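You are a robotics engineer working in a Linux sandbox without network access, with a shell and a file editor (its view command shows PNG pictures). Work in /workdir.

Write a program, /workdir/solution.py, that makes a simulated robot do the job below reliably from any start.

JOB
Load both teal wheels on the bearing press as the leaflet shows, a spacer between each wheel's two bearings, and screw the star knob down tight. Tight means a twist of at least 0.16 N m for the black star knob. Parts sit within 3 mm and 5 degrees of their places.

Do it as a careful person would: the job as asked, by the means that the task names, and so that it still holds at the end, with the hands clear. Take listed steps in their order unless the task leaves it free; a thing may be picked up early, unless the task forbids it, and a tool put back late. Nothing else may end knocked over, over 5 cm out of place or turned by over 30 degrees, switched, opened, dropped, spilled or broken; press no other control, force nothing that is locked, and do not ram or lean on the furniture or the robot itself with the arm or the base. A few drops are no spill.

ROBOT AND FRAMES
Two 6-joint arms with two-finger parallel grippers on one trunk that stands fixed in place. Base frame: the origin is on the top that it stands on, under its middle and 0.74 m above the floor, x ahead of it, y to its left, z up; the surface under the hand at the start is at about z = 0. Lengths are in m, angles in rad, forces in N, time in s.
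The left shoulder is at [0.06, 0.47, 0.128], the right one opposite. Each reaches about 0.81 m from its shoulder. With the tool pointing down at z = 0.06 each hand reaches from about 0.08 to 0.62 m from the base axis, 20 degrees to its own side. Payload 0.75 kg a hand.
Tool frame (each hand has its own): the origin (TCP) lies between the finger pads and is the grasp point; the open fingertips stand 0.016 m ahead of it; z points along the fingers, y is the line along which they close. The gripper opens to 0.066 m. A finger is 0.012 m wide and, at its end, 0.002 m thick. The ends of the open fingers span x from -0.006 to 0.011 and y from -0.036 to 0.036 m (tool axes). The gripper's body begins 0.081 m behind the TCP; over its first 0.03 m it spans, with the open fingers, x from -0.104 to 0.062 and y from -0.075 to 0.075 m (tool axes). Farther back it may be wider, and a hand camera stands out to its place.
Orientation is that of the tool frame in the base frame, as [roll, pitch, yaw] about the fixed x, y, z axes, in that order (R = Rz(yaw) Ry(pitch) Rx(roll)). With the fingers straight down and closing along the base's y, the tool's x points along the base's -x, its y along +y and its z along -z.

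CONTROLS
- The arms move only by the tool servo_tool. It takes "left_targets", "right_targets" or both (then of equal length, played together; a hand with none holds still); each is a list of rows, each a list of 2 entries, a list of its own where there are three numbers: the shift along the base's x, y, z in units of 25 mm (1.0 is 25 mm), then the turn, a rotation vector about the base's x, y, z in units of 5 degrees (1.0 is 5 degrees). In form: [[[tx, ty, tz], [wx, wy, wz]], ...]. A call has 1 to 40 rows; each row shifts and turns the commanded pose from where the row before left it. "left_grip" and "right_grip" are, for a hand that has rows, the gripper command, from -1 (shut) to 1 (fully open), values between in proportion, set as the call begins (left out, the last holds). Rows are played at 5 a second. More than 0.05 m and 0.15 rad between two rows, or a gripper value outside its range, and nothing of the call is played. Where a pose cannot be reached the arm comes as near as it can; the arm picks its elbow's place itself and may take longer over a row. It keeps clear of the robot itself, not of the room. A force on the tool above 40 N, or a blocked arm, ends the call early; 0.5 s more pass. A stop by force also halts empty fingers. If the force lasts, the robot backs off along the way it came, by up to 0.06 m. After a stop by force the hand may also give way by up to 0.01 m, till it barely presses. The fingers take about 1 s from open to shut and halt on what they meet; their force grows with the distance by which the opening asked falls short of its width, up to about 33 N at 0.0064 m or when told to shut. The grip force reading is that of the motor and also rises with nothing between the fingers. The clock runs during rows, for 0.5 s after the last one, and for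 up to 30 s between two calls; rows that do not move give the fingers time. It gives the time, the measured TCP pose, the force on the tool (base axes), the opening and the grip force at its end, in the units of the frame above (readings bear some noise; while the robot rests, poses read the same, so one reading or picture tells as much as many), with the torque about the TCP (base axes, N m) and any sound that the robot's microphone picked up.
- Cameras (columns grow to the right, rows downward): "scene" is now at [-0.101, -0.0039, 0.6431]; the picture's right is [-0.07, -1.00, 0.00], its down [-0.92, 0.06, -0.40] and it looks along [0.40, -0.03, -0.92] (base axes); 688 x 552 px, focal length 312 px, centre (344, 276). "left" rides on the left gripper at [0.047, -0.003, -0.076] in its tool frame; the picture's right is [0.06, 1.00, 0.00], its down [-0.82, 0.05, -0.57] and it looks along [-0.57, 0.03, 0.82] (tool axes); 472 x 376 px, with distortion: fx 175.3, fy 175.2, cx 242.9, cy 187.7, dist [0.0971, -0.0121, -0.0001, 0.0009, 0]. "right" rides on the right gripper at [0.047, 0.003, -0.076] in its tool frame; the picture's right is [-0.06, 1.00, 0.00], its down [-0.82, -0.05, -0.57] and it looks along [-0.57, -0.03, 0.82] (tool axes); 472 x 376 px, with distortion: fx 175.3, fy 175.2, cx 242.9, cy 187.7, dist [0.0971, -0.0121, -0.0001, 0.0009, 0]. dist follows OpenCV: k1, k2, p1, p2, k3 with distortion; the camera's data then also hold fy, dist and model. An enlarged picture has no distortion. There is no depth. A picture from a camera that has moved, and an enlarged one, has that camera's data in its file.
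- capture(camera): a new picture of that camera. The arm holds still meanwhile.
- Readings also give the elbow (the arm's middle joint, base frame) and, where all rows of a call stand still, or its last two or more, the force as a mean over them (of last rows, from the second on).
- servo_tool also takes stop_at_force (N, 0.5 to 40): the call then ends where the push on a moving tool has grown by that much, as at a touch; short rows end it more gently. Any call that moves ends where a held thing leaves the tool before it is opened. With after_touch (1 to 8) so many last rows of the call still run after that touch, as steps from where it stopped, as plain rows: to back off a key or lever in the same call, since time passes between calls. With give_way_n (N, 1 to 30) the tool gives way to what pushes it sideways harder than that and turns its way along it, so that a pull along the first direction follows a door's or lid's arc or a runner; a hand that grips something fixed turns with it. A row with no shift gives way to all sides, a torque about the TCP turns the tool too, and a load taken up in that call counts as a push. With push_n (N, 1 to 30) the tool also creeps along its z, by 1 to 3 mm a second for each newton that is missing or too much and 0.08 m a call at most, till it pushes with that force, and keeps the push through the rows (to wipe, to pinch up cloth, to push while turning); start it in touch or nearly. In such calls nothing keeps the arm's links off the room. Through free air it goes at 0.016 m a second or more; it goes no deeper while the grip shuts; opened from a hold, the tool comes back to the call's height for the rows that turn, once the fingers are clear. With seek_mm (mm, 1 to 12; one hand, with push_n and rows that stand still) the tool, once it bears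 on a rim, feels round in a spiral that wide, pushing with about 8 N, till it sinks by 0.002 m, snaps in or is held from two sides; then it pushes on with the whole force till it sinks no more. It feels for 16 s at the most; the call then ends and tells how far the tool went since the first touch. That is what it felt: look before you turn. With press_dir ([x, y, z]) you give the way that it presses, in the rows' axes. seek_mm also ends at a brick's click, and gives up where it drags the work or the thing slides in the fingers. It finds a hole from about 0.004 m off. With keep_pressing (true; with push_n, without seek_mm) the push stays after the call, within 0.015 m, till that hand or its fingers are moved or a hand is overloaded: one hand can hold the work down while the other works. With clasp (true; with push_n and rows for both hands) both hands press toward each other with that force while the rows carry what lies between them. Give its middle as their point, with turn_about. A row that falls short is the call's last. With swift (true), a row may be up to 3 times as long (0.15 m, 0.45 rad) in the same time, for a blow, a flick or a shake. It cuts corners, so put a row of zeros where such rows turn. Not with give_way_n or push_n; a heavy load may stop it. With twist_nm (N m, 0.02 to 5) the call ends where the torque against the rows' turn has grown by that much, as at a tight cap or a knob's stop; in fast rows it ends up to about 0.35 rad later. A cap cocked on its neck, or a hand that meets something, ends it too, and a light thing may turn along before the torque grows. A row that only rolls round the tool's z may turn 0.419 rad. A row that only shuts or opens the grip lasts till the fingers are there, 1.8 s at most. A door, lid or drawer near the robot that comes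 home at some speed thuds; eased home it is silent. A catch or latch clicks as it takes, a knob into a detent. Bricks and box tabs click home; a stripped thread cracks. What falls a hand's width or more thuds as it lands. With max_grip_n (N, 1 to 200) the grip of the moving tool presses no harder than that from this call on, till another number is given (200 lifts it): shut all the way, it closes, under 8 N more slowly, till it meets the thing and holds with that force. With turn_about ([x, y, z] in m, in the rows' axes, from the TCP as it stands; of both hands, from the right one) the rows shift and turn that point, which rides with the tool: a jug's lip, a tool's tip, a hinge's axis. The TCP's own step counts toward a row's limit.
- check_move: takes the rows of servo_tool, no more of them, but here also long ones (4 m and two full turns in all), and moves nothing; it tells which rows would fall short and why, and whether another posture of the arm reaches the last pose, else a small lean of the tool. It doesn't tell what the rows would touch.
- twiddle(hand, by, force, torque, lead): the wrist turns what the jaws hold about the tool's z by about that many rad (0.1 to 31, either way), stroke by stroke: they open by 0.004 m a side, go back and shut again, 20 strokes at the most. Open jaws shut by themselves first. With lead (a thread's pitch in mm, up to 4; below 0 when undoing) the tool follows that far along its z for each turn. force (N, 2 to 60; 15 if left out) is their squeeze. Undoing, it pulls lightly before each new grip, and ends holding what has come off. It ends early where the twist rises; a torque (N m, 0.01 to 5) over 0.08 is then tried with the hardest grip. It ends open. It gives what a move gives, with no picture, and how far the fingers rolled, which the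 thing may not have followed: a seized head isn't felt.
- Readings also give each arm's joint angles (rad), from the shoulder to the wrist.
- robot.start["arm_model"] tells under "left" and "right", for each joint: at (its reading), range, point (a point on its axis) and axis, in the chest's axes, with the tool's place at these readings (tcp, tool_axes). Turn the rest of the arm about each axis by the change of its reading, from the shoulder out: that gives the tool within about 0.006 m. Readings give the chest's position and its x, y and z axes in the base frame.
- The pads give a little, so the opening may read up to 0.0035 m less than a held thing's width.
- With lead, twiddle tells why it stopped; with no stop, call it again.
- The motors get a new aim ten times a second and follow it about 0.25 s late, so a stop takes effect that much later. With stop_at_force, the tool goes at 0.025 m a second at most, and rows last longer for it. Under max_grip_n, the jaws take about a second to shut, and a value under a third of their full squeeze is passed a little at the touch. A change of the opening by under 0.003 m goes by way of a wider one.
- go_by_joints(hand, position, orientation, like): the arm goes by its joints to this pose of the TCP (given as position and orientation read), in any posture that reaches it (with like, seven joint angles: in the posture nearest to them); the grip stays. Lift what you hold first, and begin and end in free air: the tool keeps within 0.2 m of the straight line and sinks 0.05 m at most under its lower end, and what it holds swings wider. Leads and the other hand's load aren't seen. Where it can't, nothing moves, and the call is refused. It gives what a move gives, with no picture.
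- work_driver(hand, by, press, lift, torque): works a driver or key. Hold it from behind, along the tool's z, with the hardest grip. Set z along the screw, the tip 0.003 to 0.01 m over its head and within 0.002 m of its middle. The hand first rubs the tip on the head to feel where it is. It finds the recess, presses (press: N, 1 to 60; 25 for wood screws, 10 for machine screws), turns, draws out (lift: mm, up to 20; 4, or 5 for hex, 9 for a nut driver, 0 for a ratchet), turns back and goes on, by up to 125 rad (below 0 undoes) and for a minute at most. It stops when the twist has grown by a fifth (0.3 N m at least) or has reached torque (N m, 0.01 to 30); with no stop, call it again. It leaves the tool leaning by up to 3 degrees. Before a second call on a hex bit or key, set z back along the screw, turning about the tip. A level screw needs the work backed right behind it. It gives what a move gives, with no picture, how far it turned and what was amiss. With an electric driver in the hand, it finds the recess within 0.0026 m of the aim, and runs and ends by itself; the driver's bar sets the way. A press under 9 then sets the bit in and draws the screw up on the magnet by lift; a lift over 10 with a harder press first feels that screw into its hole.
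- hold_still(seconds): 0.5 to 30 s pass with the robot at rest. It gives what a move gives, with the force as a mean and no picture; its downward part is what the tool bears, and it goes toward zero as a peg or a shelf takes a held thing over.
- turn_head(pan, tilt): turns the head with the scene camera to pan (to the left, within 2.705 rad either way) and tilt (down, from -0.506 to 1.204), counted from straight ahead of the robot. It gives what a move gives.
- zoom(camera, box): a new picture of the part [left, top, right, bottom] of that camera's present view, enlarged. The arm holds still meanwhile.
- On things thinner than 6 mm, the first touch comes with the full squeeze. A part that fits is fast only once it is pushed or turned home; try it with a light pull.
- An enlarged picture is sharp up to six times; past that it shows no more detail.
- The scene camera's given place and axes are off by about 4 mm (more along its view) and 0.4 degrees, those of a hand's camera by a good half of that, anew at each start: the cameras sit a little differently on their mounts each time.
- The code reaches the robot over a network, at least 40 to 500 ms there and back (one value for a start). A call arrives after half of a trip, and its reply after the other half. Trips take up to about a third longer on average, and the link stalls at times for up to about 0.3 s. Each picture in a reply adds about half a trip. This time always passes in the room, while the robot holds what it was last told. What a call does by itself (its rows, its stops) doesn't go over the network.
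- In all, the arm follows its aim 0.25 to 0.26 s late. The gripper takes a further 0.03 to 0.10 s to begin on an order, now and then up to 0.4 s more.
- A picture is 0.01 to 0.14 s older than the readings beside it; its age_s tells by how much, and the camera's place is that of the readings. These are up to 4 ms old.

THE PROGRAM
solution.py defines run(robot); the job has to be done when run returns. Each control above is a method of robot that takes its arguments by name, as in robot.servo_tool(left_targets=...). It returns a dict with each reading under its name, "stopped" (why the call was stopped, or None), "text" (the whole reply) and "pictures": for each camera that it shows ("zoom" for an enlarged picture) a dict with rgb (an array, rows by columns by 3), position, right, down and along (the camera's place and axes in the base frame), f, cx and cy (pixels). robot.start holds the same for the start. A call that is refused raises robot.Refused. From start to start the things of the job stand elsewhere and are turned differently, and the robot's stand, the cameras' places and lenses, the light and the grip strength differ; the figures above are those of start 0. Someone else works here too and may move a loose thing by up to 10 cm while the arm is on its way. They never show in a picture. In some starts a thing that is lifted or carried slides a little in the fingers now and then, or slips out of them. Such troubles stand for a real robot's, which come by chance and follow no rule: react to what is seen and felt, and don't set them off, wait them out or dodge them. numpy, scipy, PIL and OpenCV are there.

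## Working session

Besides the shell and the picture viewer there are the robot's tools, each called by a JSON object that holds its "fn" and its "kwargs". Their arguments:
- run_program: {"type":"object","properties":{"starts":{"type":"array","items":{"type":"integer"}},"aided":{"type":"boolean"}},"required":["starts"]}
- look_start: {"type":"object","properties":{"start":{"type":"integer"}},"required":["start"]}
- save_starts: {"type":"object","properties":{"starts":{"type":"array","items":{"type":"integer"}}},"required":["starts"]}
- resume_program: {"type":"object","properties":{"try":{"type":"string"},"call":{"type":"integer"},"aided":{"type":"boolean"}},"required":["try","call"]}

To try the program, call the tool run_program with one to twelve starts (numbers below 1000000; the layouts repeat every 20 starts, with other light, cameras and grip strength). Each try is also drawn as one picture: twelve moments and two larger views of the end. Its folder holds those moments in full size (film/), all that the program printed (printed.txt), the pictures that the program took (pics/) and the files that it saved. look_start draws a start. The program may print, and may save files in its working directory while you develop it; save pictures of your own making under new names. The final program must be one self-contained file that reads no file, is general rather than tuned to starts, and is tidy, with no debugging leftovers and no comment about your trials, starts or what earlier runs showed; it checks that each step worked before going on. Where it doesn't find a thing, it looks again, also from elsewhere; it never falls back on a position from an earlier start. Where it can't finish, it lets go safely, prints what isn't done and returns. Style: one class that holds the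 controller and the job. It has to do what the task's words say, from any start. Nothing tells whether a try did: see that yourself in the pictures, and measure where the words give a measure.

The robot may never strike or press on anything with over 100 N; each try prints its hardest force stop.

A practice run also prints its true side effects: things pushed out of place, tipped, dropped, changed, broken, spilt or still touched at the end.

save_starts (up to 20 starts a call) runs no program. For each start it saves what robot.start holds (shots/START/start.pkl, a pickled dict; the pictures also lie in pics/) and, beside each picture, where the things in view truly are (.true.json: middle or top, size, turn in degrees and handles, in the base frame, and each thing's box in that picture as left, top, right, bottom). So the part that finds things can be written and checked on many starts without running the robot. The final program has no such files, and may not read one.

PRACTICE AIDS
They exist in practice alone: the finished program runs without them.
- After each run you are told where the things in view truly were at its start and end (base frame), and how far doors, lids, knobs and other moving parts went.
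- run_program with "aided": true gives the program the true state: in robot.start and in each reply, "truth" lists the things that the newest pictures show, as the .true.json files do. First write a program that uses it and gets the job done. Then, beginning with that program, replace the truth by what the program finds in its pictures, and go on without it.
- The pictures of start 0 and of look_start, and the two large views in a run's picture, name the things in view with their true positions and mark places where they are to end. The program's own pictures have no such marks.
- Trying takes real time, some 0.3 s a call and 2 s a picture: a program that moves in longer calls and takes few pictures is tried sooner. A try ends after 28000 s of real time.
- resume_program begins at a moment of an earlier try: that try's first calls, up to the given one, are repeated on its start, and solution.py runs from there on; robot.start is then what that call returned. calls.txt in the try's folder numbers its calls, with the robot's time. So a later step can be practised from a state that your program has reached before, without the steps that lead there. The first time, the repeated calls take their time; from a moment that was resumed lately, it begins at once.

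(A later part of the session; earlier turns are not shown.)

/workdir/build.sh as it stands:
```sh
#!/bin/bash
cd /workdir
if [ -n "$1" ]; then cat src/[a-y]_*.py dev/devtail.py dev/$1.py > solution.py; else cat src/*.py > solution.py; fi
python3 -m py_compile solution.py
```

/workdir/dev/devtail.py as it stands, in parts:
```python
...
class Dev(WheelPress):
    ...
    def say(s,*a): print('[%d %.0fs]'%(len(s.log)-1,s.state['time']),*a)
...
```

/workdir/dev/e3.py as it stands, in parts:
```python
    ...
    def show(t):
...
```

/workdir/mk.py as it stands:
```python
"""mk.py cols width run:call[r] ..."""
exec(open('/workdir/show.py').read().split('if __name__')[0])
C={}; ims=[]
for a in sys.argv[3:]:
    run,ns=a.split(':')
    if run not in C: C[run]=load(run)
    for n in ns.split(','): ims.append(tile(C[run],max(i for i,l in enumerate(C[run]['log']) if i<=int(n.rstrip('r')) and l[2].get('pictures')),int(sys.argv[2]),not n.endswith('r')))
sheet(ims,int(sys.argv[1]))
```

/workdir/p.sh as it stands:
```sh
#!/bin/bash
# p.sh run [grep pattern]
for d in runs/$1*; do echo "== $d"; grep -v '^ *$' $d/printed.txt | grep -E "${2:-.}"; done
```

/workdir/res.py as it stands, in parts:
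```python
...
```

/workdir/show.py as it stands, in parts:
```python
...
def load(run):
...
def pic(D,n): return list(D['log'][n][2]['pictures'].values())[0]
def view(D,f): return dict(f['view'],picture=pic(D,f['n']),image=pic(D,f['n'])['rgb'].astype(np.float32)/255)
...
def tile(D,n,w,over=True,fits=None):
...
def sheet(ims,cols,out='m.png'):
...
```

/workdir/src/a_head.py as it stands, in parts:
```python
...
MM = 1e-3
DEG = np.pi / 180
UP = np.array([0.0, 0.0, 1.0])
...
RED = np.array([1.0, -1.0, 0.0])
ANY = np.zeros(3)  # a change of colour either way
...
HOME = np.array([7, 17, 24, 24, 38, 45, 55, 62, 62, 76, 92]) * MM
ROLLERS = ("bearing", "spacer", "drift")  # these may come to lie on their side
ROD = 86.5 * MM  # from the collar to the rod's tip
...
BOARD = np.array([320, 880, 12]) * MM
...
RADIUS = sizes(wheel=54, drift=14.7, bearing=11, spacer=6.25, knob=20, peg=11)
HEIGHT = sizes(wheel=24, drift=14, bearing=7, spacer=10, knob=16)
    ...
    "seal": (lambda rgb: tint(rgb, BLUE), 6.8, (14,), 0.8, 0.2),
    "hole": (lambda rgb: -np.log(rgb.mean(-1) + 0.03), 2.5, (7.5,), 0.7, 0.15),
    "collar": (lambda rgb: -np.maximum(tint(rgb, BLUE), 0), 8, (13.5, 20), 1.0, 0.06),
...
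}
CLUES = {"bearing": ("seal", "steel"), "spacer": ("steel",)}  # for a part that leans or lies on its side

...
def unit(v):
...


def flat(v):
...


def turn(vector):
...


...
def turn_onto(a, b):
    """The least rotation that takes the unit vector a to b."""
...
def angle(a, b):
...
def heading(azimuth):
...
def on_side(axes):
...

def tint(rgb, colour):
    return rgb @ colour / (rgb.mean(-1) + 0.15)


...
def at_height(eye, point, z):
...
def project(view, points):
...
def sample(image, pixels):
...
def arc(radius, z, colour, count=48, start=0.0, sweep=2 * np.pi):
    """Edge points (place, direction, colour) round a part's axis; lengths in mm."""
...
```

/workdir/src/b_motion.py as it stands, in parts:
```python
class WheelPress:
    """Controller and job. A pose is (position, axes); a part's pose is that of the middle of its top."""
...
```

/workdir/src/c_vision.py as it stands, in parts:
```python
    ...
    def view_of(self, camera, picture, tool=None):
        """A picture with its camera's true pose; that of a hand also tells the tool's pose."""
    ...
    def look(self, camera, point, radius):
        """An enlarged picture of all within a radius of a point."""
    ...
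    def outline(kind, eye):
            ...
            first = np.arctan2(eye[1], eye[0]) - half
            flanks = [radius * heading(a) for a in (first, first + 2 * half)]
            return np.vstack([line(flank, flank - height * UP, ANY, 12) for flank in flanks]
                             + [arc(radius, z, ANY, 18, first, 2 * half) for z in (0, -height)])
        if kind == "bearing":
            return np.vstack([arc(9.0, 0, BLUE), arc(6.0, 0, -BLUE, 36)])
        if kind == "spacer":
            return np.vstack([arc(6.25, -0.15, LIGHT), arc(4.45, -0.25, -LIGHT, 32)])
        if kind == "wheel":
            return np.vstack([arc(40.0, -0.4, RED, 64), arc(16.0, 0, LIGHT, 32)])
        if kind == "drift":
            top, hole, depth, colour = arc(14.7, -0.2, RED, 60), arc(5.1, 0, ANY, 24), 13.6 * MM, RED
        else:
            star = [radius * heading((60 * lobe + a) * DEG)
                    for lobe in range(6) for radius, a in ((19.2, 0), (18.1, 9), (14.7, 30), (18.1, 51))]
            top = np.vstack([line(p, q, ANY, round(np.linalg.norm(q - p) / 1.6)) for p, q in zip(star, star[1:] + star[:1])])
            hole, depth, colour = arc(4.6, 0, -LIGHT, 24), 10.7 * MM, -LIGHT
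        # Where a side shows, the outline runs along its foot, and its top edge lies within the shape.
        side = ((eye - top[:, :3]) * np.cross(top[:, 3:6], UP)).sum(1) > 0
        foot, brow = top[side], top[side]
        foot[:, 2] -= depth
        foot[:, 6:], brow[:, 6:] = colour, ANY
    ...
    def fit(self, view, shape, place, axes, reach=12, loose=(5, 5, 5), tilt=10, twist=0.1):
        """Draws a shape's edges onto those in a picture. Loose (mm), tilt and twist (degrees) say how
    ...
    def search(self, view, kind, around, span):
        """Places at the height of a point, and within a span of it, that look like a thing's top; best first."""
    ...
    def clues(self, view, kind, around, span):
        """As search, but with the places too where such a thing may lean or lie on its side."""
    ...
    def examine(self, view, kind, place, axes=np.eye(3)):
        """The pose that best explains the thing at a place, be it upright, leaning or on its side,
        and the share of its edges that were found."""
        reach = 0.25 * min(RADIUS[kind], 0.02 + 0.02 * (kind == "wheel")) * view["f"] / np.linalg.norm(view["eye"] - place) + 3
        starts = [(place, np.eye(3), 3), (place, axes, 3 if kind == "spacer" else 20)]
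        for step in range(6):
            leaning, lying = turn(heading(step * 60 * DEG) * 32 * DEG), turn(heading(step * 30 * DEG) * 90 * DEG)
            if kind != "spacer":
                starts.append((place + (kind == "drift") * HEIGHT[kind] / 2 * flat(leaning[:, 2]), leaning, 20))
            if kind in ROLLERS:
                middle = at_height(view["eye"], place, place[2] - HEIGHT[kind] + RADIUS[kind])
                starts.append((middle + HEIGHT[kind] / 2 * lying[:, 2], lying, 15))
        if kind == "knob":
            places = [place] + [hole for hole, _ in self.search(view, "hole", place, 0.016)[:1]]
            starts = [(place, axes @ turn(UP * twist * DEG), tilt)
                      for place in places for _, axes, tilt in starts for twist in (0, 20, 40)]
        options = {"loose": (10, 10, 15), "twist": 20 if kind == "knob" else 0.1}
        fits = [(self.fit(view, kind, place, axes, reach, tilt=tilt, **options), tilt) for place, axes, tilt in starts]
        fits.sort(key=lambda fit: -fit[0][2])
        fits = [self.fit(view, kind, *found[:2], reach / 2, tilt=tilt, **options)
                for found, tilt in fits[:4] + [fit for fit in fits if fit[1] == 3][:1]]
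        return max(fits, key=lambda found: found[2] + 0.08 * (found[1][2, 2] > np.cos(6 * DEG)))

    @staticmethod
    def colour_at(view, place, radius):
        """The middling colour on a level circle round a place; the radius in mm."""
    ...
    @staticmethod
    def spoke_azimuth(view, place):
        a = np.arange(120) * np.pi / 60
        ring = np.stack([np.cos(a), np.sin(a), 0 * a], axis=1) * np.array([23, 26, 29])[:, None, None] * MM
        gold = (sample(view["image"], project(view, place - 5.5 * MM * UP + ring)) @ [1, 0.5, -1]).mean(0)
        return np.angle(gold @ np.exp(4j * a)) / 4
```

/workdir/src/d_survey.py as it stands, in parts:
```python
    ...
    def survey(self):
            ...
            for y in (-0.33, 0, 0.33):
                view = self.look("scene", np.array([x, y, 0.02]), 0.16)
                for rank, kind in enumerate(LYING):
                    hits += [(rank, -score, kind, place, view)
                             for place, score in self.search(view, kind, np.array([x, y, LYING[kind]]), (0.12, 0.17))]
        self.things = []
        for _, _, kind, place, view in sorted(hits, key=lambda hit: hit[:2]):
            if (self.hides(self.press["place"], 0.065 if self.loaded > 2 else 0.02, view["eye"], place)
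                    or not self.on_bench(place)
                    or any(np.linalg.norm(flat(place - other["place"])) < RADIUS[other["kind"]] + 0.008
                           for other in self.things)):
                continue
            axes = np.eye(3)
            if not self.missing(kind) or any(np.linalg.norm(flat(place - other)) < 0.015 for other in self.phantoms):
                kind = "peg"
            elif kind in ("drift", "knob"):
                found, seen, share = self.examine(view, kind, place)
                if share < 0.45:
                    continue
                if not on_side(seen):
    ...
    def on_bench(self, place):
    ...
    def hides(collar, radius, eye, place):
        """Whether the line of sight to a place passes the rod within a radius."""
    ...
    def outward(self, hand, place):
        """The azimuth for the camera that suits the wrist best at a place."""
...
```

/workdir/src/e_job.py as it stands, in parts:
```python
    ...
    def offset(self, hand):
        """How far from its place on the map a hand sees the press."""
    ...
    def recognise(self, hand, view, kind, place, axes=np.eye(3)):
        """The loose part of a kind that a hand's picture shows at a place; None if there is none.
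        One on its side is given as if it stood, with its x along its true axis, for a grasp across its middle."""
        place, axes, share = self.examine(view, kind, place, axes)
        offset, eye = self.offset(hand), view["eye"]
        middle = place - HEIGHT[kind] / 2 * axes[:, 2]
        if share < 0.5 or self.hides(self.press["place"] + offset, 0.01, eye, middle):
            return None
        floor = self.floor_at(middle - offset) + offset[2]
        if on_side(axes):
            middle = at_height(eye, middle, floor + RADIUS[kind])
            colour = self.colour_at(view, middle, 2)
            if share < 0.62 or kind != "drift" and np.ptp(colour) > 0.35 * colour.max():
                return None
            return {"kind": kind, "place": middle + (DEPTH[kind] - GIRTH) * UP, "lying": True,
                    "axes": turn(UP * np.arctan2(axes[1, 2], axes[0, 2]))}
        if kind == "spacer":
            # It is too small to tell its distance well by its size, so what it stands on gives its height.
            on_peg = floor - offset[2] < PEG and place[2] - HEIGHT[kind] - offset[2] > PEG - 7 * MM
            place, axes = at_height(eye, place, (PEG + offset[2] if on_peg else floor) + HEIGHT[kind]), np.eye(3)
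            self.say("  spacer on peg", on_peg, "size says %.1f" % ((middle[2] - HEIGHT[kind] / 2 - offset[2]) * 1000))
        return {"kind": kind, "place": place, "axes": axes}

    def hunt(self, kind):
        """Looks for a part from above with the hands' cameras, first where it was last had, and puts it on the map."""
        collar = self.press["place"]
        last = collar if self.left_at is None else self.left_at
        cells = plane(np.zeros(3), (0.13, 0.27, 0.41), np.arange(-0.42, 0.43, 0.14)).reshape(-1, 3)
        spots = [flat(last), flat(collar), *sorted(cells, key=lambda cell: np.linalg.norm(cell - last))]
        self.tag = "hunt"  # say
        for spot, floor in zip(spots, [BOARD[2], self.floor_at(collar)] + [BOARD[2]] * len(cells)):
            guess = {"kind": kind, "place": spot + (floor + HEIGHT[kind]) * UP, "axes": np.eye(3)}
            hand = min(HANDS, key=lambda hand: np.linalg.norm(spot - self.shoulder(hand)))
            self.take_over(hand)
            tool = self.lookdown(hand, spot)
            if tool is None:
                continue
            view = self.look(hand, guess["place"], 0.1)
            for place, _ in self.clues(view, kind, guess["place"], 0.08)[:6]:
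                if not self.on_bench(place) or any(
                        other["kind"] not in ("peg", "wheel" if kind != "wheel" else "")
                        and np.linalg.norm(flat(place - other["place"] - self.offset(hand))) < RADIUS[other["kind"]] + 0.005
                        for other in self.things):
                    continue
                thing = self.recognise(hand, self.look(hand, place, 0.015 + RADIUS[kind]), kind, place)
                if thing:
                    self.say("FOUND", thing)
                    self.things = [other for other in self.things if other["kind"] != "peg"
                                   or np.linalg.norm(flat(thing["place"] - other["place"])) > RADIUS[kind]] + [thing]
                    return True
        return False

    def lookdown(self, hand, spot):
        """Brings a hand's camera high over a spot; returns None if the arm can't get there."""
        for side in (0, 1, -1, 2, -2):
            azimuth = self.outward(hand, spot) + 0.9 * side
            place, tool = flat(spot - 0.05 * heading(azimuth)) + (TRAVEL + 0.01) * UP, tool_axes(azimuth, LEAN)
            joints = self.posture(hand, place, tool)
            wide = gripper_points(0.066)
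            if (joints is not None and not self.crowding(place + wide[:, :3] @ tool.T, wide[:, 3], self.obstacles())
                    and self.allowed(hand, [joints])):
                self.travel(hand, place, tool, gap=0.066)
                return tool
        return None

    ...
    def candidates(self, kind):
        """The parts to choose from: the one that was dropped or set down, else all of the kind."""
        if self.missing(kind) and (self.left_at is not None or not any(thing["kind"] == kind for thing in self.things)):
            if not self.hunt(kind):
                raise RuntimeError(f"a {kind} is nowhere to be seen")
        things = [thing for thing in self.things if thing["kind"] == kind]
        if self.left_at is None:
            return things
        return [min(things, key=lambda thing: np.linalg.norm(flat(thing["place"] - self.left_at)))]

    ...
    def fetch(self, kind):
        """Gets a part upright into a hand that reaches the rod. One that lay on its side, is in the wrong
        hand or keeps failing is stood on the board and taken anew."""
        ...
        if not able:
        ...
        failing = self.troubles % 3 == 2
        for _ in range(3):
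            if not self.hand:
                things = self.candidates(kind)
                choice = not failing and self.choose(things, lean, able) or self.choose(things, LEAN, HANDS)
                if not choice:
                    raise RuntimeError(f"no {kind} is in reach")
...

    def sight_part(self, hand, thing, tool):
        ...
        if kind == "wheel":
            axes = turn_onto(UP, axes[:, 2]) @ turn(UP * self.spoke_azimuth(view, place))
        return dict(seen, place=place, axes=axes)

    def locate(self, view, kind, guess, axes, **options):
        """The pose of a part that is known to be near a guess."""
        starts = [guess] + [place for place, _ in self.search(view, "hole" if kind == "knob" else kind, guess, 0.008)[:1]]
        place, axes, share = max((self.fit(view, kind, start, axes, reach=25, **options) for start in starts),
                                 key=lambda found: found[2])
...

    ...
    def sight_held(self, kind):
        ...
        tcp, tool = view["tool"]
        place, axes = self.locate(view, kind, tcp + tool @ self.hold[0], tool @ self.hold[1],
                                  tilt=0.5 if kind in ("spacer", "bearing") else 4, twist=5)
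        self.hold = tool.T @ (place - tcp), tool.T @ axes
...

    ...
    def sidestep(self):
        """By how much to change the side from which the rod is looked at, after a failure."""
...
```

View /workdir/m.png

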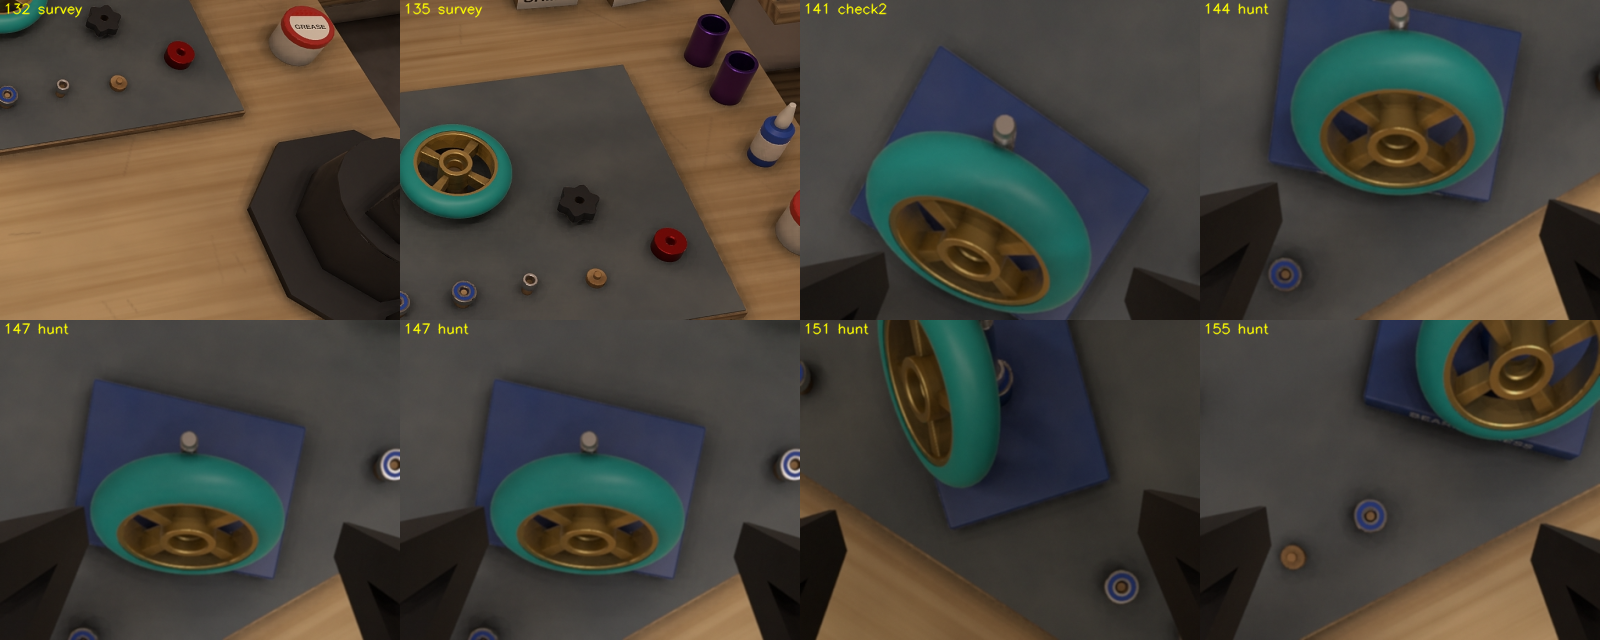

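```bash
cd /workdir && cp -r src src_033 && python3 - <<'E'
import re
def sub(f,a,b):
    s=open(f).read(); assert s.count(a)==1,(f,a,s.count(a)); open(f,'w').write(s.replace(a,b))
sub('src/a_head.py','''    "hole": (''','''    "tyre": (lambda rgb: -np.maximum(tint(rgb, -RED), 0), 12, (44,), 2.0, 0.1),
    "hole": (''')
sub('src/a_head.py','''CLUES = {"bearing": ("seal", "steel"), "spacer": ("steel",)}  # for a part that leans or lies on its side''',
'''CLUES = {"bearing": ("seal", "steel"), "spacer": ("steel",), "wheel": ("tyre",)}  # for a part that leans or lies
SURE = {"bearing": 0.66, "spacer": 0.5, "wheel": 0.55, "drift": 0.55, "knob": 0.5}  # share of its edges that tells a part''')
sub('src/c_vision.py','''            if kind in ROLLERS:
                middle = at_height(view["eye"], place, place[2] - HEIGHT[kind] + RADIUS[kind])
''','''            if kind == "wheel":
                starts += [(at_height(view["eye"], place, place[2] + 0.042), turn(heading((step + half) * 60 * DEG) * 55 * DEG), 20)
                           for half in (0, 0.5)]
            if kind in ROLLERS:
                middle = at_height(view["eye"], place, place[2] - HEIGHT[kind] + RADIUS[kind])
''')
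E
cat > t22.py <<'E'
"""t22.py kind run:calls ... : clue + examine on logged hunt pictures"""
exec(open('/workdir/show.py').read().split('if __name__')[0])
np.set_printoptions(precision=1,suppress=True,linewidth=200)
kind=sys.argv[1]; ims=[]
for a in sys.argv[2:]:
    run,ns=a.split(':'); D=load(run)
    for n in map(int,ns.split(',')):
        g=WheelPress.__new__(WheelPress); g.__dict__.update(pickle.loads(D['log'][n][2]['snap'])); g.say=lambda *a:0
        hand=D['log'][n][1]['camera']; v=g.view_of(hand,pic(D,n))
        c=at_height(v['eye'],v['eye']+v['axes']@np.r_[(np.array(v['image'].shape[1::-1])/2-v['centre'])/v['f'],1],BOARD[2]+HEIGHT[kind])
        hits=g.clues(v,kind,c,.08)[:3]; F=[]
        for p,s in hits:
            o=g.examine(v,kind,p); print(n,'clue',p*1000,'%.2f'%s,'->',o[0]*1000,'tilt %.0f'%(angle(o[1][:,2],UP)/DEG),'az %.0f'%(np.arctan2(o[1][1,2],o[1][0,2])/DEG),'%.2f'%o[2])
            F.append(dict(n=n,view=v,shape=kind,out=o)); F.append(dict(n=n,view=v,shape=arc(2,0,ANY,12),out=(p,np.eye(3),0)))
        ims.append(tile(D,n,400,True,F))
sheet(ims,4)
E
python3 t22.py wheel 033_start2:141,144,147,151,155,159,163
```

```text
141 clue [294.8  49.9  36. ] 0.17 -> [289.4  60.6  82.5] tilt 58 az -37 0.75
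141 clue [308.8  67.9  36. ] 0.16 -> [289.4  60.6  82.4] tilt 58 az -37 0.75
144 clue [302.1  44.4  36. ] 0.24 -> [297.4  55.8  62.1] tilt 45 az -34 0.39
144 clue [310.1  62.4  36. ] 0.21 -> [290.1  63.5  83. ] tilt 40 az -30 0.71
147 clue [289.4  56.3  36. ] 0.14 -> [282.9  66.1  81.4] tilt 65 az 149 0.94
151 clue [284.   72.3  36. ] 0.11 -> [278.1  58.3  83.2] tilt 65 az 148 0.81
```

View /workdir/m.png

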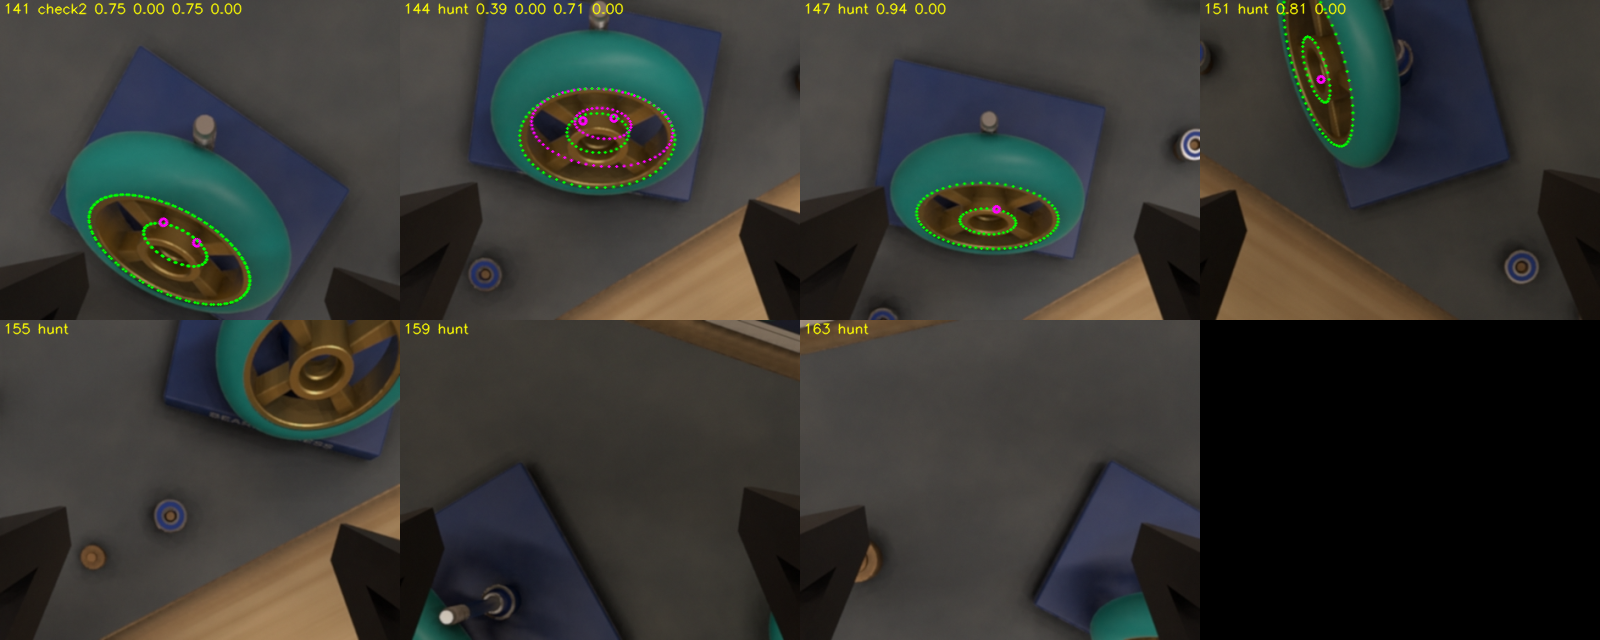

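```bash
cd /workdir && python3 - <<'E'
def sub(f,a,b):
    s=open(f).read(); assert s.count(a)==1,(f,a,s.count(a)); open(f,'w').write(s.replace(a,b))
sub('src/c_vision.py','''        fits.sort(key=lambda fit: -fit[0][2])
''','''        fits.sort(key=lambda fit: -fit[0][2])
        if kind == "wheel":  # a ring looks much the same whether it leans towards the eye or away
            place, axes, _ = fits[0][0]
            fits.insert(0, (self.fit(view, kind, place, turn(np.pi * unit(view["eye"] - place)) @ axes, reach, tilt=20, **options), 20))
''')
sub('src/c_vision.py','''    def spoke_azimuth(view, place):
        a = np.arange(120) * np.pi / 60
        ring = np.stack([np.cos(a), np.sin(a), 0 * a], axis=1) * np.array([23, 26, 29])[:, None, None] * MM
        gold = (sample(view["image"], project(view, place - 5.5 * MM * UP + ring)) @ [1, 0.5, -1]).mean(0)
        return np.angle(gold @ np.exp(4j * a)) / 4
''','''    def along_spokes(view, place, axes):
        """A wheel's axes, turned so that x runs along a spoke."""
        a = np.arange(120) * np.pi / 60
        ring = np.stack([np.cos(a), np.sin(a), 0 * a], axis=1) * np.array([23, 26, 29])[:, None, None] - 5.5 * UP
        gold = (sample(view["image"], project(view, place + ring @ axes.T * MM)) @ [1, 0.5, -1]).mean(0)
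        return axes @ turn(UP * np.angle(gold @ np.exp(4j * a)) / 4)
''')
sub('src/e_job.py','''            axes = turn_onto(UP, axes[:, 2]) @ turn(UP * self.spoke_azimuth(view, place))
''','''            axes = self.along_spokes(view, place, axes)
''')
sub('src/e_job.py','''        if share < 0.5 or self.hides(''','''        if share < SURE[kind] or self.hides(''')
sub('src/e_job.py','''        if on_side(axes):
            middle = at_height''','''        if kind in ROLLERS and on_side(axes):
            middle = at_height''')
sub('src/e_job.py','''            view = self.look(hand, guess["place"], 0.1)
            for place, _ in self.clues(view, kind, guess["place"], 0.08)[:6]:
                if not self.on_bench(place) or any(
                        other["kind"] not in ("peg", "wheel" if kind != "wheel" else "")
                        and np.linalg.norm(flat(place - other["place"] - self.offset(hand))) < RADIUS[other["kind"]] + 0.005
                        for other in self.things):
                    continue
                thing = self.recognise(hand, self.look(hand, place, 0.015 + RADIUS[kind]), kind, place)
                if thing:
                    self.say("FOUND", thing)
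                    self.things = [other for other in self.things if other["kind"] != "peg"
                                   or np.linalg.norm(flat(thing["place"] - other["place"])) > RADIUS[kind]] + [thing]
                    return True
        return False
''','''            view = self.look(hand, guess["place"], 0.1)
            for place, _ in self.clues(view, kind, guess["place"], 0.08)[:6]:
                mapped = place - flat(self.offset(hand))
                if self.on_bench(mapped) and not any(covers(other, mapped, 0.005) for other in known):
                    thing = self.recognise(hand, self.look(hand, place, 0.005 + 1.6 * RADIUS[kind]), kind, place)
                    if thing:
                        self.say("FOUND", thing)
                        thing["place"] = thing["place"] - flat(self.offset(hand))
                        self.things = [other for other in self.things
                                       if other["kind"] != "peg" or not covers(thing, other["place"], 0)] + [thing]
                        return True
        return False
''')
sub('src/e_job.py','''        self.tag = "hunt"  # say
''','''        known = [thing for thing in self.things if thing["kind"] in (kind, "knob", *ROLLERS)]
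        self.tag = "hunt"  # say
''')
sub('src/e_job.py','''            azimuth = self.outward(hand, spot) + 0.9 * side
''','''            azimuth = self.outward(hand, spot) + 0.9 * side + self.sidestep()
''')
sub('src/e_job.py','''            if not self.hunt(kind):
                raise''','''            if not self.hunt(kind):
                self.troubles += 1  # a search of the whole bench counts for two tries
                raise''')
sub('src/a_head.py','''def tint(rgb, colour):''','''def covers(thing, place, margin):
    return np.linalg.norm(flat(place - thing["place"])) < RADIUS[thing["kind"]] + margin


def tint(rgb, colour):''')
sub('src/d_survey.py','''                    or not self.on_bench(place)
                    or any(np.linalg.norm(flat(place - other["place"])) < RADIUS[other["kind"]] + 0.008
                           for other in self.things)):
''','''                    or not self.on_bench(place) or any(covers(other, place, 0.008) for other in self.things)):
''')
# wider first look at hover
sub('src/e_job.py','''    def locate(self, view, kind, guess, axes, **options):
        """The pose of a part that is known to be near a guess."""
        starts = [guess] + [place for place, _ in self.search(view, "hole" if kind == "knob" else kind, guess, 0.008)[:1]]
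''','''    def locate(self, view, kind, guess, axes, span, **options):
        """The pose of a part that is known to be within a span of a guess."""
        starts = [guess] + [place for place, _ in self.search(view, "hole" if kind == "knob" else kind, guess, span)[:1]]
''')
sub('src/e_job.py','''        for _ in range(3):
            if "lying" not in thing:
                view = self.look(hand, place, 0.8 * RADIUS[kind] + 0.01)
                place = self.locate(view, kind, place, thing["axes"], tilt=1, twist=3)[0]
''','''        for span in (0.014, 0.008, 0.008):
            if "lying" not in thing:
                view = self.look(hand, place, 0.8 * RADIUS[kind] + span + 0.002)
                place = self.locate(view, kind, place, thing["axes"], span, tilt=1, twist=3)[0]
''')
sub('src/e_job.py','''tool @ self.hold[1],
                                  tilt=''','''tool @ self.hold[1], 0.008,
                                  tilt=''')
E
python3 t22.py wheel 033_start2:141,144,147,151; grep -h "examine bearing" runs/03*/printed.txt runs/02[5-9]*/printed.txt | awk '{print $NF}' | sort | uniq -c | head -30; for k in spacer wheel drift knob; do echo $k; grep -h "examine $k" runs/03*/printed.txt  runs/02[5-9]*/printed.txt| awk '{print $NF}' | sort | uniq -c | head -14 | tr '\n' ' '; echo; done
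```

```text
141 clue [294.8  49.9  36. ] 0.17 -> [282.5  65.2  81.9] tilt 65 az 149 0.92
141 clue [308.8  67.9  36. ] 0.16 -> [282.5  65.2  81.9] tilt 65 az 149 0.92
144 clue [302.1  44.4  36. ] 0.24 -> [297.4  55.8  62.1] tilt 45 az -34 0.39
144 clue [310.1  62.4  36. ] 0.21 -> [283.6  67.3  81.4] tilt 65 az 149 0.99
147 clue [289.4  56.3  36. ] 0.14 -> [282.9  66.1  81.4] tilt 65 az 149 0.94
151 clue [284.   72.3  36. ] 0.11 -> [278.1  58.3  83.3] tilt 65 az 148 0.80
      1 0.22
      3 0.25
      1 0.27
      1 0.28
      3 0.30
      6 0.32
     13 0.33
      7 0.35
     12 0.37
     10 0.38
     14 0.40
     15 0.42
     15 0.43
     21 0.45
     15 0.47
     18 0.48
     20 0.50
     32 0.52
     25 0.53
     32 0.55
     34 0.57
     24 0.58
     16 0.60
     10 0.62
     13 0.63
     15 0.65
     16 0.67
     21 0.68
     23 0.70
     23 0.72
spacer
      1 0.59       3 0.60       3 0.61       2 0.62       4 0.65       2 0.66       2 0.68       2 0.69       3 0.70       1 0.71       3 0.72       5 0.74       2 0.75       3 0.76 
wheel
      1 0.70       2 0.71       2 0.72       2 0.96       7 0.97      13 0.98       8 0.99       7 1.00 
drift
      1 0.69       2 0.73       1 0.74       1 0.76       1 0.81       1 0.84       2 0.86       1 0.87       1 0.88       1 0.89       3 0.90       1 0.91       2 0.92       2 0.93 
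knob
      1 0.19       1 0.23       1 0.24       1 0.25       2 0.37       1 0.38       3 0.39       2 0.40       2 0.41       1 0.57       3 0.69       6 0.70       1 0.72       1 0.74 
```

```bash
cd /workdir && grep -E "examine knob|knob on rod|end/face" runs/03*/printed.txt  runs/02[5-9]*/printed.txt | cut -c1-170; echo; grep -B1 -E "FOUND \{'kind': 'bearing|az -?[0-9]+ (False|True)" runs/03*/printed.txt | grep "examine bearing" | awk '{print $NF}' | sort | uniq -c | tr '\n' ' '
```

```text
runs/031_start142/printed.txt:[473 853s]   examine knob [ 330.06 -287.75   35.17] tilt [-6.25  6.75] 0.75
runs/031_start142/printed.txt:[497 922s]   examine knob [226.22 111.88  31.93] tilt [-0.18 -0.96] 0.70
runs/031_start142/printed.txt:[525 985s]   examine knob [318.63  41.64 146.73] tilt [-1.08  0.85] 0.57
runs/031_start142/printed.txt:[525 985s] knob on rod [-0.88 -1.79 18.06] 0.57
runs/031_start144/printed.txt:[402 799s]   examine knob [ 303.75 -350.79   30.02] tilt [20.78 -2.05] 0.74
runs/031_start144/printed.txt:[442 903s]   examine knob [249.76 -12.93 143.44] tilt [0.74 3.71] 0.69
runs/031_start144/printed.txt:[442 903s] knob on rod [-0.8   1.46 11.87] 0.69
runs/031_start144/printed.txt:[493 1105s]   examine knob [244.33   2.74 155.95] tilt [-6.03  4.44] 0.19
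runs/031_start144/printed.txt:[493 1105s] knob on rod [-6.23 17.13 24.38] 0.19
runs/031_start144/printed.txt:[505 1128s]   examine knob [256.91 -27.06 150.13] tilt [ -6.21 -43.46] 0.24
runs/031_start144/printed.txt:[505 1128s] knob on rod [  6.35 -12.67  18.56] 0.24
runs/031_start154/printed.txt:[494 892s]   examine knob [ 286.79 -335.77   32.11] tilt [ 11.52 -10.38] 0.77
runs/031_start154/printed.txt:[522 959s]   examine knob [241.93   5.87 145.95] tilt [1.41 2.29] 0.70
runs/031_start154/printed.txt:[522 959s] knob on rod [-0.16  0.32  8.98] 0.70
runs/031_start154/printed.txt:[582 1166s]   examine knob [233.63  22.54 154.45] tilt [-17.43 -12.72] 0.23
runs/031_start154/printed.txt:[582 1166s] knob on rod [-8.45 16.99 17.48] 0.23
runs/031_start154/printed.txt:[594 1188s]   examine knob [240.77 -10.86 142.64] tilt [ 13.41 -20.36] 0.25
runs/031_start154/printed.txt:[594 1188s] knob on rod [ -1.32 -16.41   5.66] 0.25
runs/032_start0/printed.txt:[120 232s]   examine knob [ 284.57 -343.03   29.03] tilt [-3.53  1.11] 0.72
runs/032_start7/printed.txt:[142 278s]   examine knob [ 316.91 -346.06   33.75] tilt [1.17 6.13] 0.70
runs/032_start8/printed.txt:[147 321s]   examine knob [ 276.07 -293.61   42.72] tilt [-0.07  2.74] 0.70
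runs/025_start0/printed.txt:[378 690s]   examine knob [ 280.06 -337.82   35.36] tilt [  8.65 -19.42] 0.39
runs/025_start0/printed.txt:[391 712s]   examine knob [ 279.44 -337.09   34.93] tilt [-0.63  1.38] 0.40
runs/025_start0/printed.txt:[404 736s]   examine knob [ 279.62 -337.26   35.3 ] tilt [-1.36  1.82] 0.41
runs/025_start0/printed.txt:[417 760s]   examine knob [ 279.61 -337.04   34.81] tilt [-0.85  1.58] 0.39
runs/025_start0/printed.txt:[430 781s]   examine knob [ 280.08 -337.77   35.18] tilt [  8.96 -20.17] 0.41
runs/025_start103/printed.txt:[385 762s]   examine knob [ 278.77 -334.59   34.63] tilt [-0.81  1.91] 0.39
runs/025_start103/printed.txt:[400 803s]   examine knob [ 279.64 -336.87   32.25] tilt [ 8.01 13.89] 0.37
runs/025_start103/printed.txt:[415 841s]   examine knob [ 278.96 -334.78   34.51] tilt [-0.69  1.28] 0.38
runs/025_start103/printed.txt:[428 872s]   examine knob [ 279.03 -334.83   34.55] tilt [-0.42  1.5 ] 0.40
runs/025_start103/printed.txt:[441 902s]   examine knob [ 279.14 -334.73   34.47] tilt [-0.86  1.38] 0.37
runs/026_start0/printed.txt:[12 693s]   examine knob [ 279.84 -337.97   36.11] tilt [-5.37 -0.41] 0.70
runs/027_start0/printed.txt:[12 695s]   examine knob [ 279.94 -338.18   36.21] tilt [-5.49 -0.93] 0.69
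runs/028_start0/printed.txt:[82 832s]   examine knob [ 279.83 -338.27   36.37] tilt [-5.4  -0.54] 0.70
runs/029_start0/printed.txt:[80 830s]   examine knob [ 279.71 -338.13   36.28] tilt [-5.37 -0.5 ] 0.69

     10 0.57       2 0.65       2 0.67       5 0.68       3 0.70       2 0.72       1 0.73       1 0.75      13 1.00 
```

```bash
cd /workdir && ./p.sh 031_start144 | tail -32 | cut -c1-200; diff <(sed -n '/def sight_knob/,/def screw/p' runs/031_start144/solution.py) <(sed -n '/def sight_knob/,/def screw/p' src/f_work.py); python3 mk.py 4 400 031_start144:442r,493r,505r 031_start154:522r,582r,594r 031_start142:525r
```

```text
[446 921s] stroke 4.17 [-0.96  0.53 -1.74] [2.1, 2.8, 4.8] 0.02 33.9
[451 944s] stroke 4.18 [-1.56  1.13 -1.01] [3.5, 7.9, 8.7] 0.06 34.2
[456 967s] stroke 4.18 [-0.76 -0.17 -2.68] [-0.9, -4.0, 1.3] 0.07 35.5
[461 990s] stroke 4.17 [-0.36 -0.27 -2.75] [-0.7, -2.9, 0.8] 0.03 34.1
[466 1013s] stroke 4.17 [-1.16  0.33 -1.22] [-0.3, -2.6, 2.4] 0.04 34.6
[471 1036s] stroke 4.17 [-0.56  0.03 -3.19] [-4.4, -9.4, -0.2] 0.07 35.9
[477 1062s] stroke 4.18 [-0.86  0.43 -2.66] [-0.3, 0.7, 5.3] 0.03 34.3
  [482] STOP servo_tool stopped in row 28 (right hand): the torque grew by the amount asked; t
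[483 1084s]   twist 0.05 1.238 free [0.02, 0.06, 0.07, 0.03, 0.04, 0.07, 0.03]
[484 1085s]   twist 0.27 1.242 free [0.02, 0.06, 0.07, 0.03, 0.04, 0.07, 0.03]
[485 1087s]   twist 0.29 1.278 free [0.02, 0.06, 0.07, 0.03, 0.04, 0.07, 0.03]
[486 1088s]   twist 0.3 1.303 free [0.02, 0.06, 0.07, 0.03, 0.04, 0.07, 0.03]
[493 1105s]   examine knob [244.33   2.74 155.95] tilt [-6.03  4.44] 0.19
[493 1105s] knob on rod [-6.23 17.13 24.38] 0.19
Step 11: the knob is tight, but doesn't show at its place.
[493 1105s] TROUBLE the knob is tight, but doesn't show at its place
[501 1111s] survey [249.  -21.   42.5] 
[505 1128s]   examine knob [256.91 -27.06 150.13] tilt [ -6.21 -43.46] 0.24
[505 1128s] knob on rod [  6.35 -12.67  18.56] 0.24
Step 11: the knob isn't on the rod.
[505 1128s] TROUBLE the knob isn't on the rod
[513 1134s] survey [249.  -21.   42.5] 
Step 11: no knob is to be seen in reach.
[513 1134s] TROUBLE no knob is to be seen in reach
[520 1134s] survey [249.  -21.   42.5] kn[33 27]
[520 1134s] --- knob left [33.3  27.62 32.  ] tilt [-6.61  2.38]
Step 11: the left hand has no way to take the knob.
[525 1134s] TROUBLE the left hand has no way to take the knob
[532 1134s] survey [249.  -21.   42.5] 
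Step 11: no knob is to be seen in reach.
[532 1134s] TROUBLE no knob is to be seen in reach
[532 1134s] END 10
2c2
<         """The pose of the knob on the rod; None if it doesn't sit there."""
---
>         """The pose of the knob on the rod and whether it is home; None if it doesn't sit there."""
5c5
<         top, axes = rod["tip"] + 0.01 * UP, tool_axes(self.wound_back(hand), 0)
---
>         top, axes = rod["tip"] + 0.01 * UP, tool_axes(self.wound_back(hand) - abs(self.sidestep()), 0)
9c9,10
<         place, axes, share = self.examine(self.look(hand, top, 0.035), "knob", top)
---
>         view = self.look(hand, top, 0.035)
>         place, axes, share = self.examine(view, "knob", top)
13c14,17
<         return place, axes
---
>         # Seen from aside, the rod's bright end shows in the hole only once the knob is down.
>         end, face = self.colour_at(view, place - (HOME[-1] - ROD) * UP, 1.5), self.colour_at(view, place, 9)
>         self.say("  end/face", end.mean(), face.mean())
>         return place, axes, end.mean() > 1.4 * face.mean()
```

View /workdir/m.png

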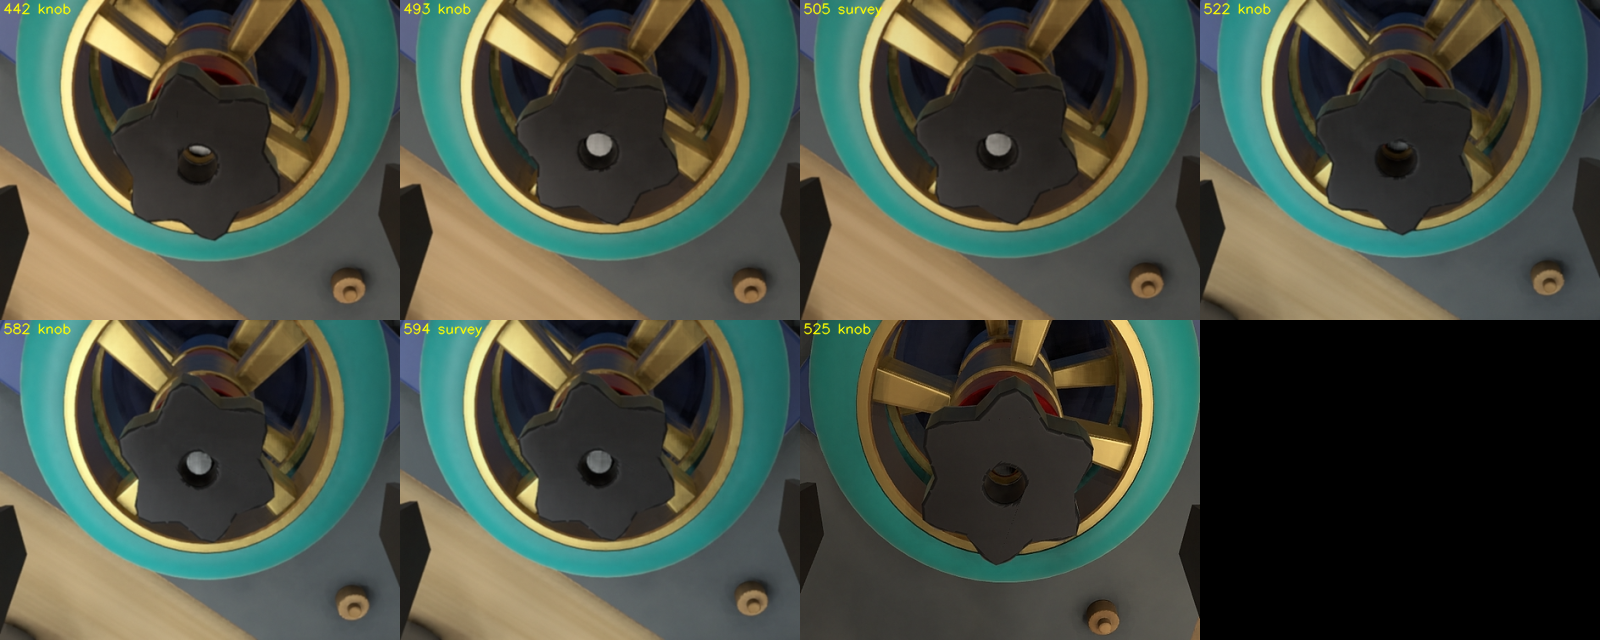

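```bash
cd /workdir && cat > t23.py <<'E'
exec(open('/workdir/show.py').read().split('if __name__')[0])
np.set_printoptions(precision=1,suppress=True,linewidth=200)
ims=[]
for a in sys.argv[1:]:
    run,ns=a.split(':'); D=load(run)
    for n in map(int,ns.split(',')):
        g=WheelPress.__new__(WheelPress); g.__dict__.update(pickle.loads(D['log'][n][2]['snap'])); g.say=lambda *a:0
        hand=D['log'][n][1]['camera']; v=g.view_of(hand,pic(D,n)); tip=g.rod[hand]['tip']
        place,axes,share=o=g.examine(v,'knob',tip+.01*UP)
        end, face = g.colour_at(v, place - (HOME[-1] - ROD) * UP, 1.5), g.colour_at(v, place, 9)
        print(run,n,(place-tip)*1000,'tilt %.0f'%(angle(axes[:,2],UP)/DEG),'%.2f'%share,'end/face %.2f'%(end.mean()/face.mean()))
        ims.append(tile(D,n,400,True,[dict(n=n,view=v,shape='knob',out=o),dict(n=n,view=v,shape=arc(1.5,0,ANY,8),out=(place - (HOME[-1] - ROD) * UP,np.eye(3),0))]))
sheet(ims,4)
E
python3 t23.py 031_start144:442,493,505 031_start154:522,582,594 031_start142:525
```

```text
031_start144 442 [-0.8  1.5 11.9] tilt 4 0.69 end/face 1.08
031_start144 493 [-0.5  1.4  5.8] tilt 3 0.64 end/face 3.35
031_start144 505 [-0.7  1.5  5.6] tilt 4 0.63 end/face 3.23
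031_start154 522 [-0.2  0.3  9. ] tilt 3 0.70 end/face 0.54
031_start154 582 [-0.2  0.2  2. ] tilt 3 0.60 end/face 2.36
031_start154 594 [-0.2  0.4  2.2] tilt 3 0.64 end/face 2.16
031_start142 525 [-0.8 -1.8 18.2] tilt 1 0.58 end/face 0.54
```

View /workdir/m.png

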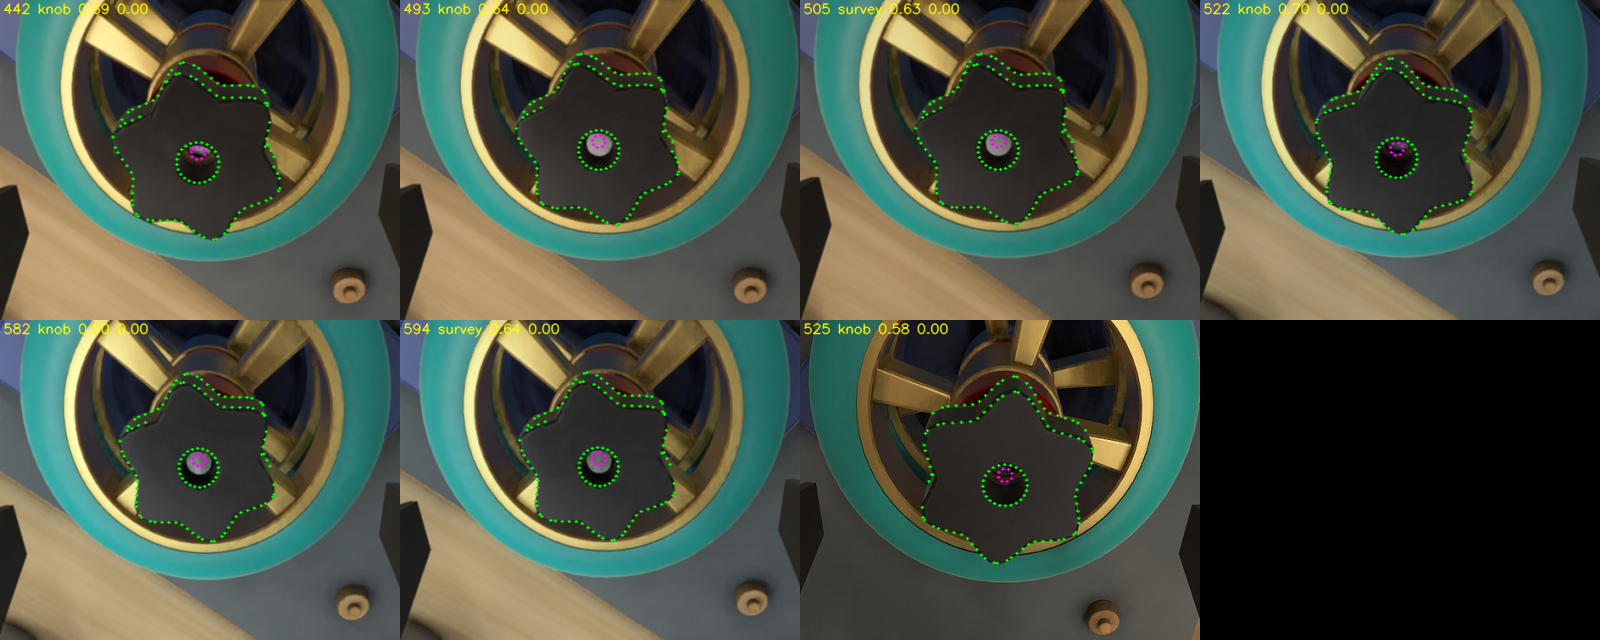

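```bash
cd /workdir && sed -n 126,134p runs/033_start2/calls.txt | cut -c1-150; python3 res.py 033_start2 130 x8
```

```text
126 242.1 s servo_tool
127 243.1 s servo_tool
128 244.3 s servo_tool
129 246.7 s servo_tool
130 250.4 s servo_tool
131 250.4 s capture
132 250.6 s zoom
133 251.3 s zoom
134 252.0 s zoom
```

{"fn": "resume_program", "kwargs": {"try": "033_start2", "call": 130}}

```text
start 2: the program ran to its end; ended at 755 s after 331 calls; force stops 0; side effects: none; picture: runs/034_start2/film.png
truly, at the start (base frame, m): bearing press middle [0.317, 0.037, 0.071], turned -131.0 degrees; blue sealed bearing middle [0.256, 0.16, 0.026], turned -90.0 degrees; bearing spacer middle [0.256, 0.28, 0.027], turned -90.0 degrees; teal stunt wheel middle [0.381, 0.24, 0.042], turned -90.0 degrees; blue sealed bearing middle [0.256, 0.22, 0.026], turned -90.0 degrees; red press drift middle [0.16, 0.267, 0.007], turned 42.0 degrees; blue sealed bearing middle [0.256, -0.1, 0.026], turned -90.0 degrees; bearing spacer middle [0.256, -0.22, 0.027], turned -90.0 degrees; teal stunt wheel middle [0.381, -0.18, 0.042], turned -90.0 degrees; blue sealed bearing middle [0.256, -0.16, 0.026], turned -90.0 degrees; red press drift middle [0.277, -0.362, 0.019], turned -135.0 degrees; black star knob middle [0.331, -0.29, 0.026], turned -90.0 degrees; wheel press kit board middle [0.361, 0.03, 0.018], turned -90.0 degrees; wheel press leaflet middle [0.635, 0.09, 0.133], turned -90.0 degrees
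truly, at the end (base frame, m): bearing press middle [0.317, 0.037, 0.071], turned -131.0 degrees; blue sealed bearing middle [0.317, 0.037, 0.062], turned -93.0 degrees; bearing spacer middle [0.317, 0.037, 0.054], turned -126.0 degrees; teal stunt wheel middle [0.317, 0.037, 0.054], turned 159.0 degrees; blue sealed bearing middle [0.317, 0.037, 0.046], turned -111.0 degrees; red press drift middle [0.317, 0.037, 0.073], turned 18.0 degrees; blue sealed bearing middle [0.256, -0.1, 0.026], turned -90.0 degrees; bearing spacer middle [0.317, 0.037, 0.092], turned -93.0 degrees; teal stunt wheel middle [0.381, -0.18, 0.042], turned -90.0 degrees; blue sealed bearing middle [0.317, 0.037, 0.083], turned -80.0 degrees; red press drift middle [0.277, -0.362, 0.019], turned -135.0 degrees; black star knob middle [0.331, -0.29, 0.026], turned -90.0 degrees; threadlock dropper middle [0.376, -0.51, 0.039], turned 90.0 degrees; grease pot middle [0.276, -0.505, 0.023], turned -100.0 degrees; lube dropper middle [0.376, 0.56, 0.039], turned 90.0 degrees; paste pot middle [0.276, 0.565, 0.021], turned -100.0 degrees
ne: wheel, bearing, drift, knob still to be put on, and the knob to be tightened.
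[331 755s] END 7
```

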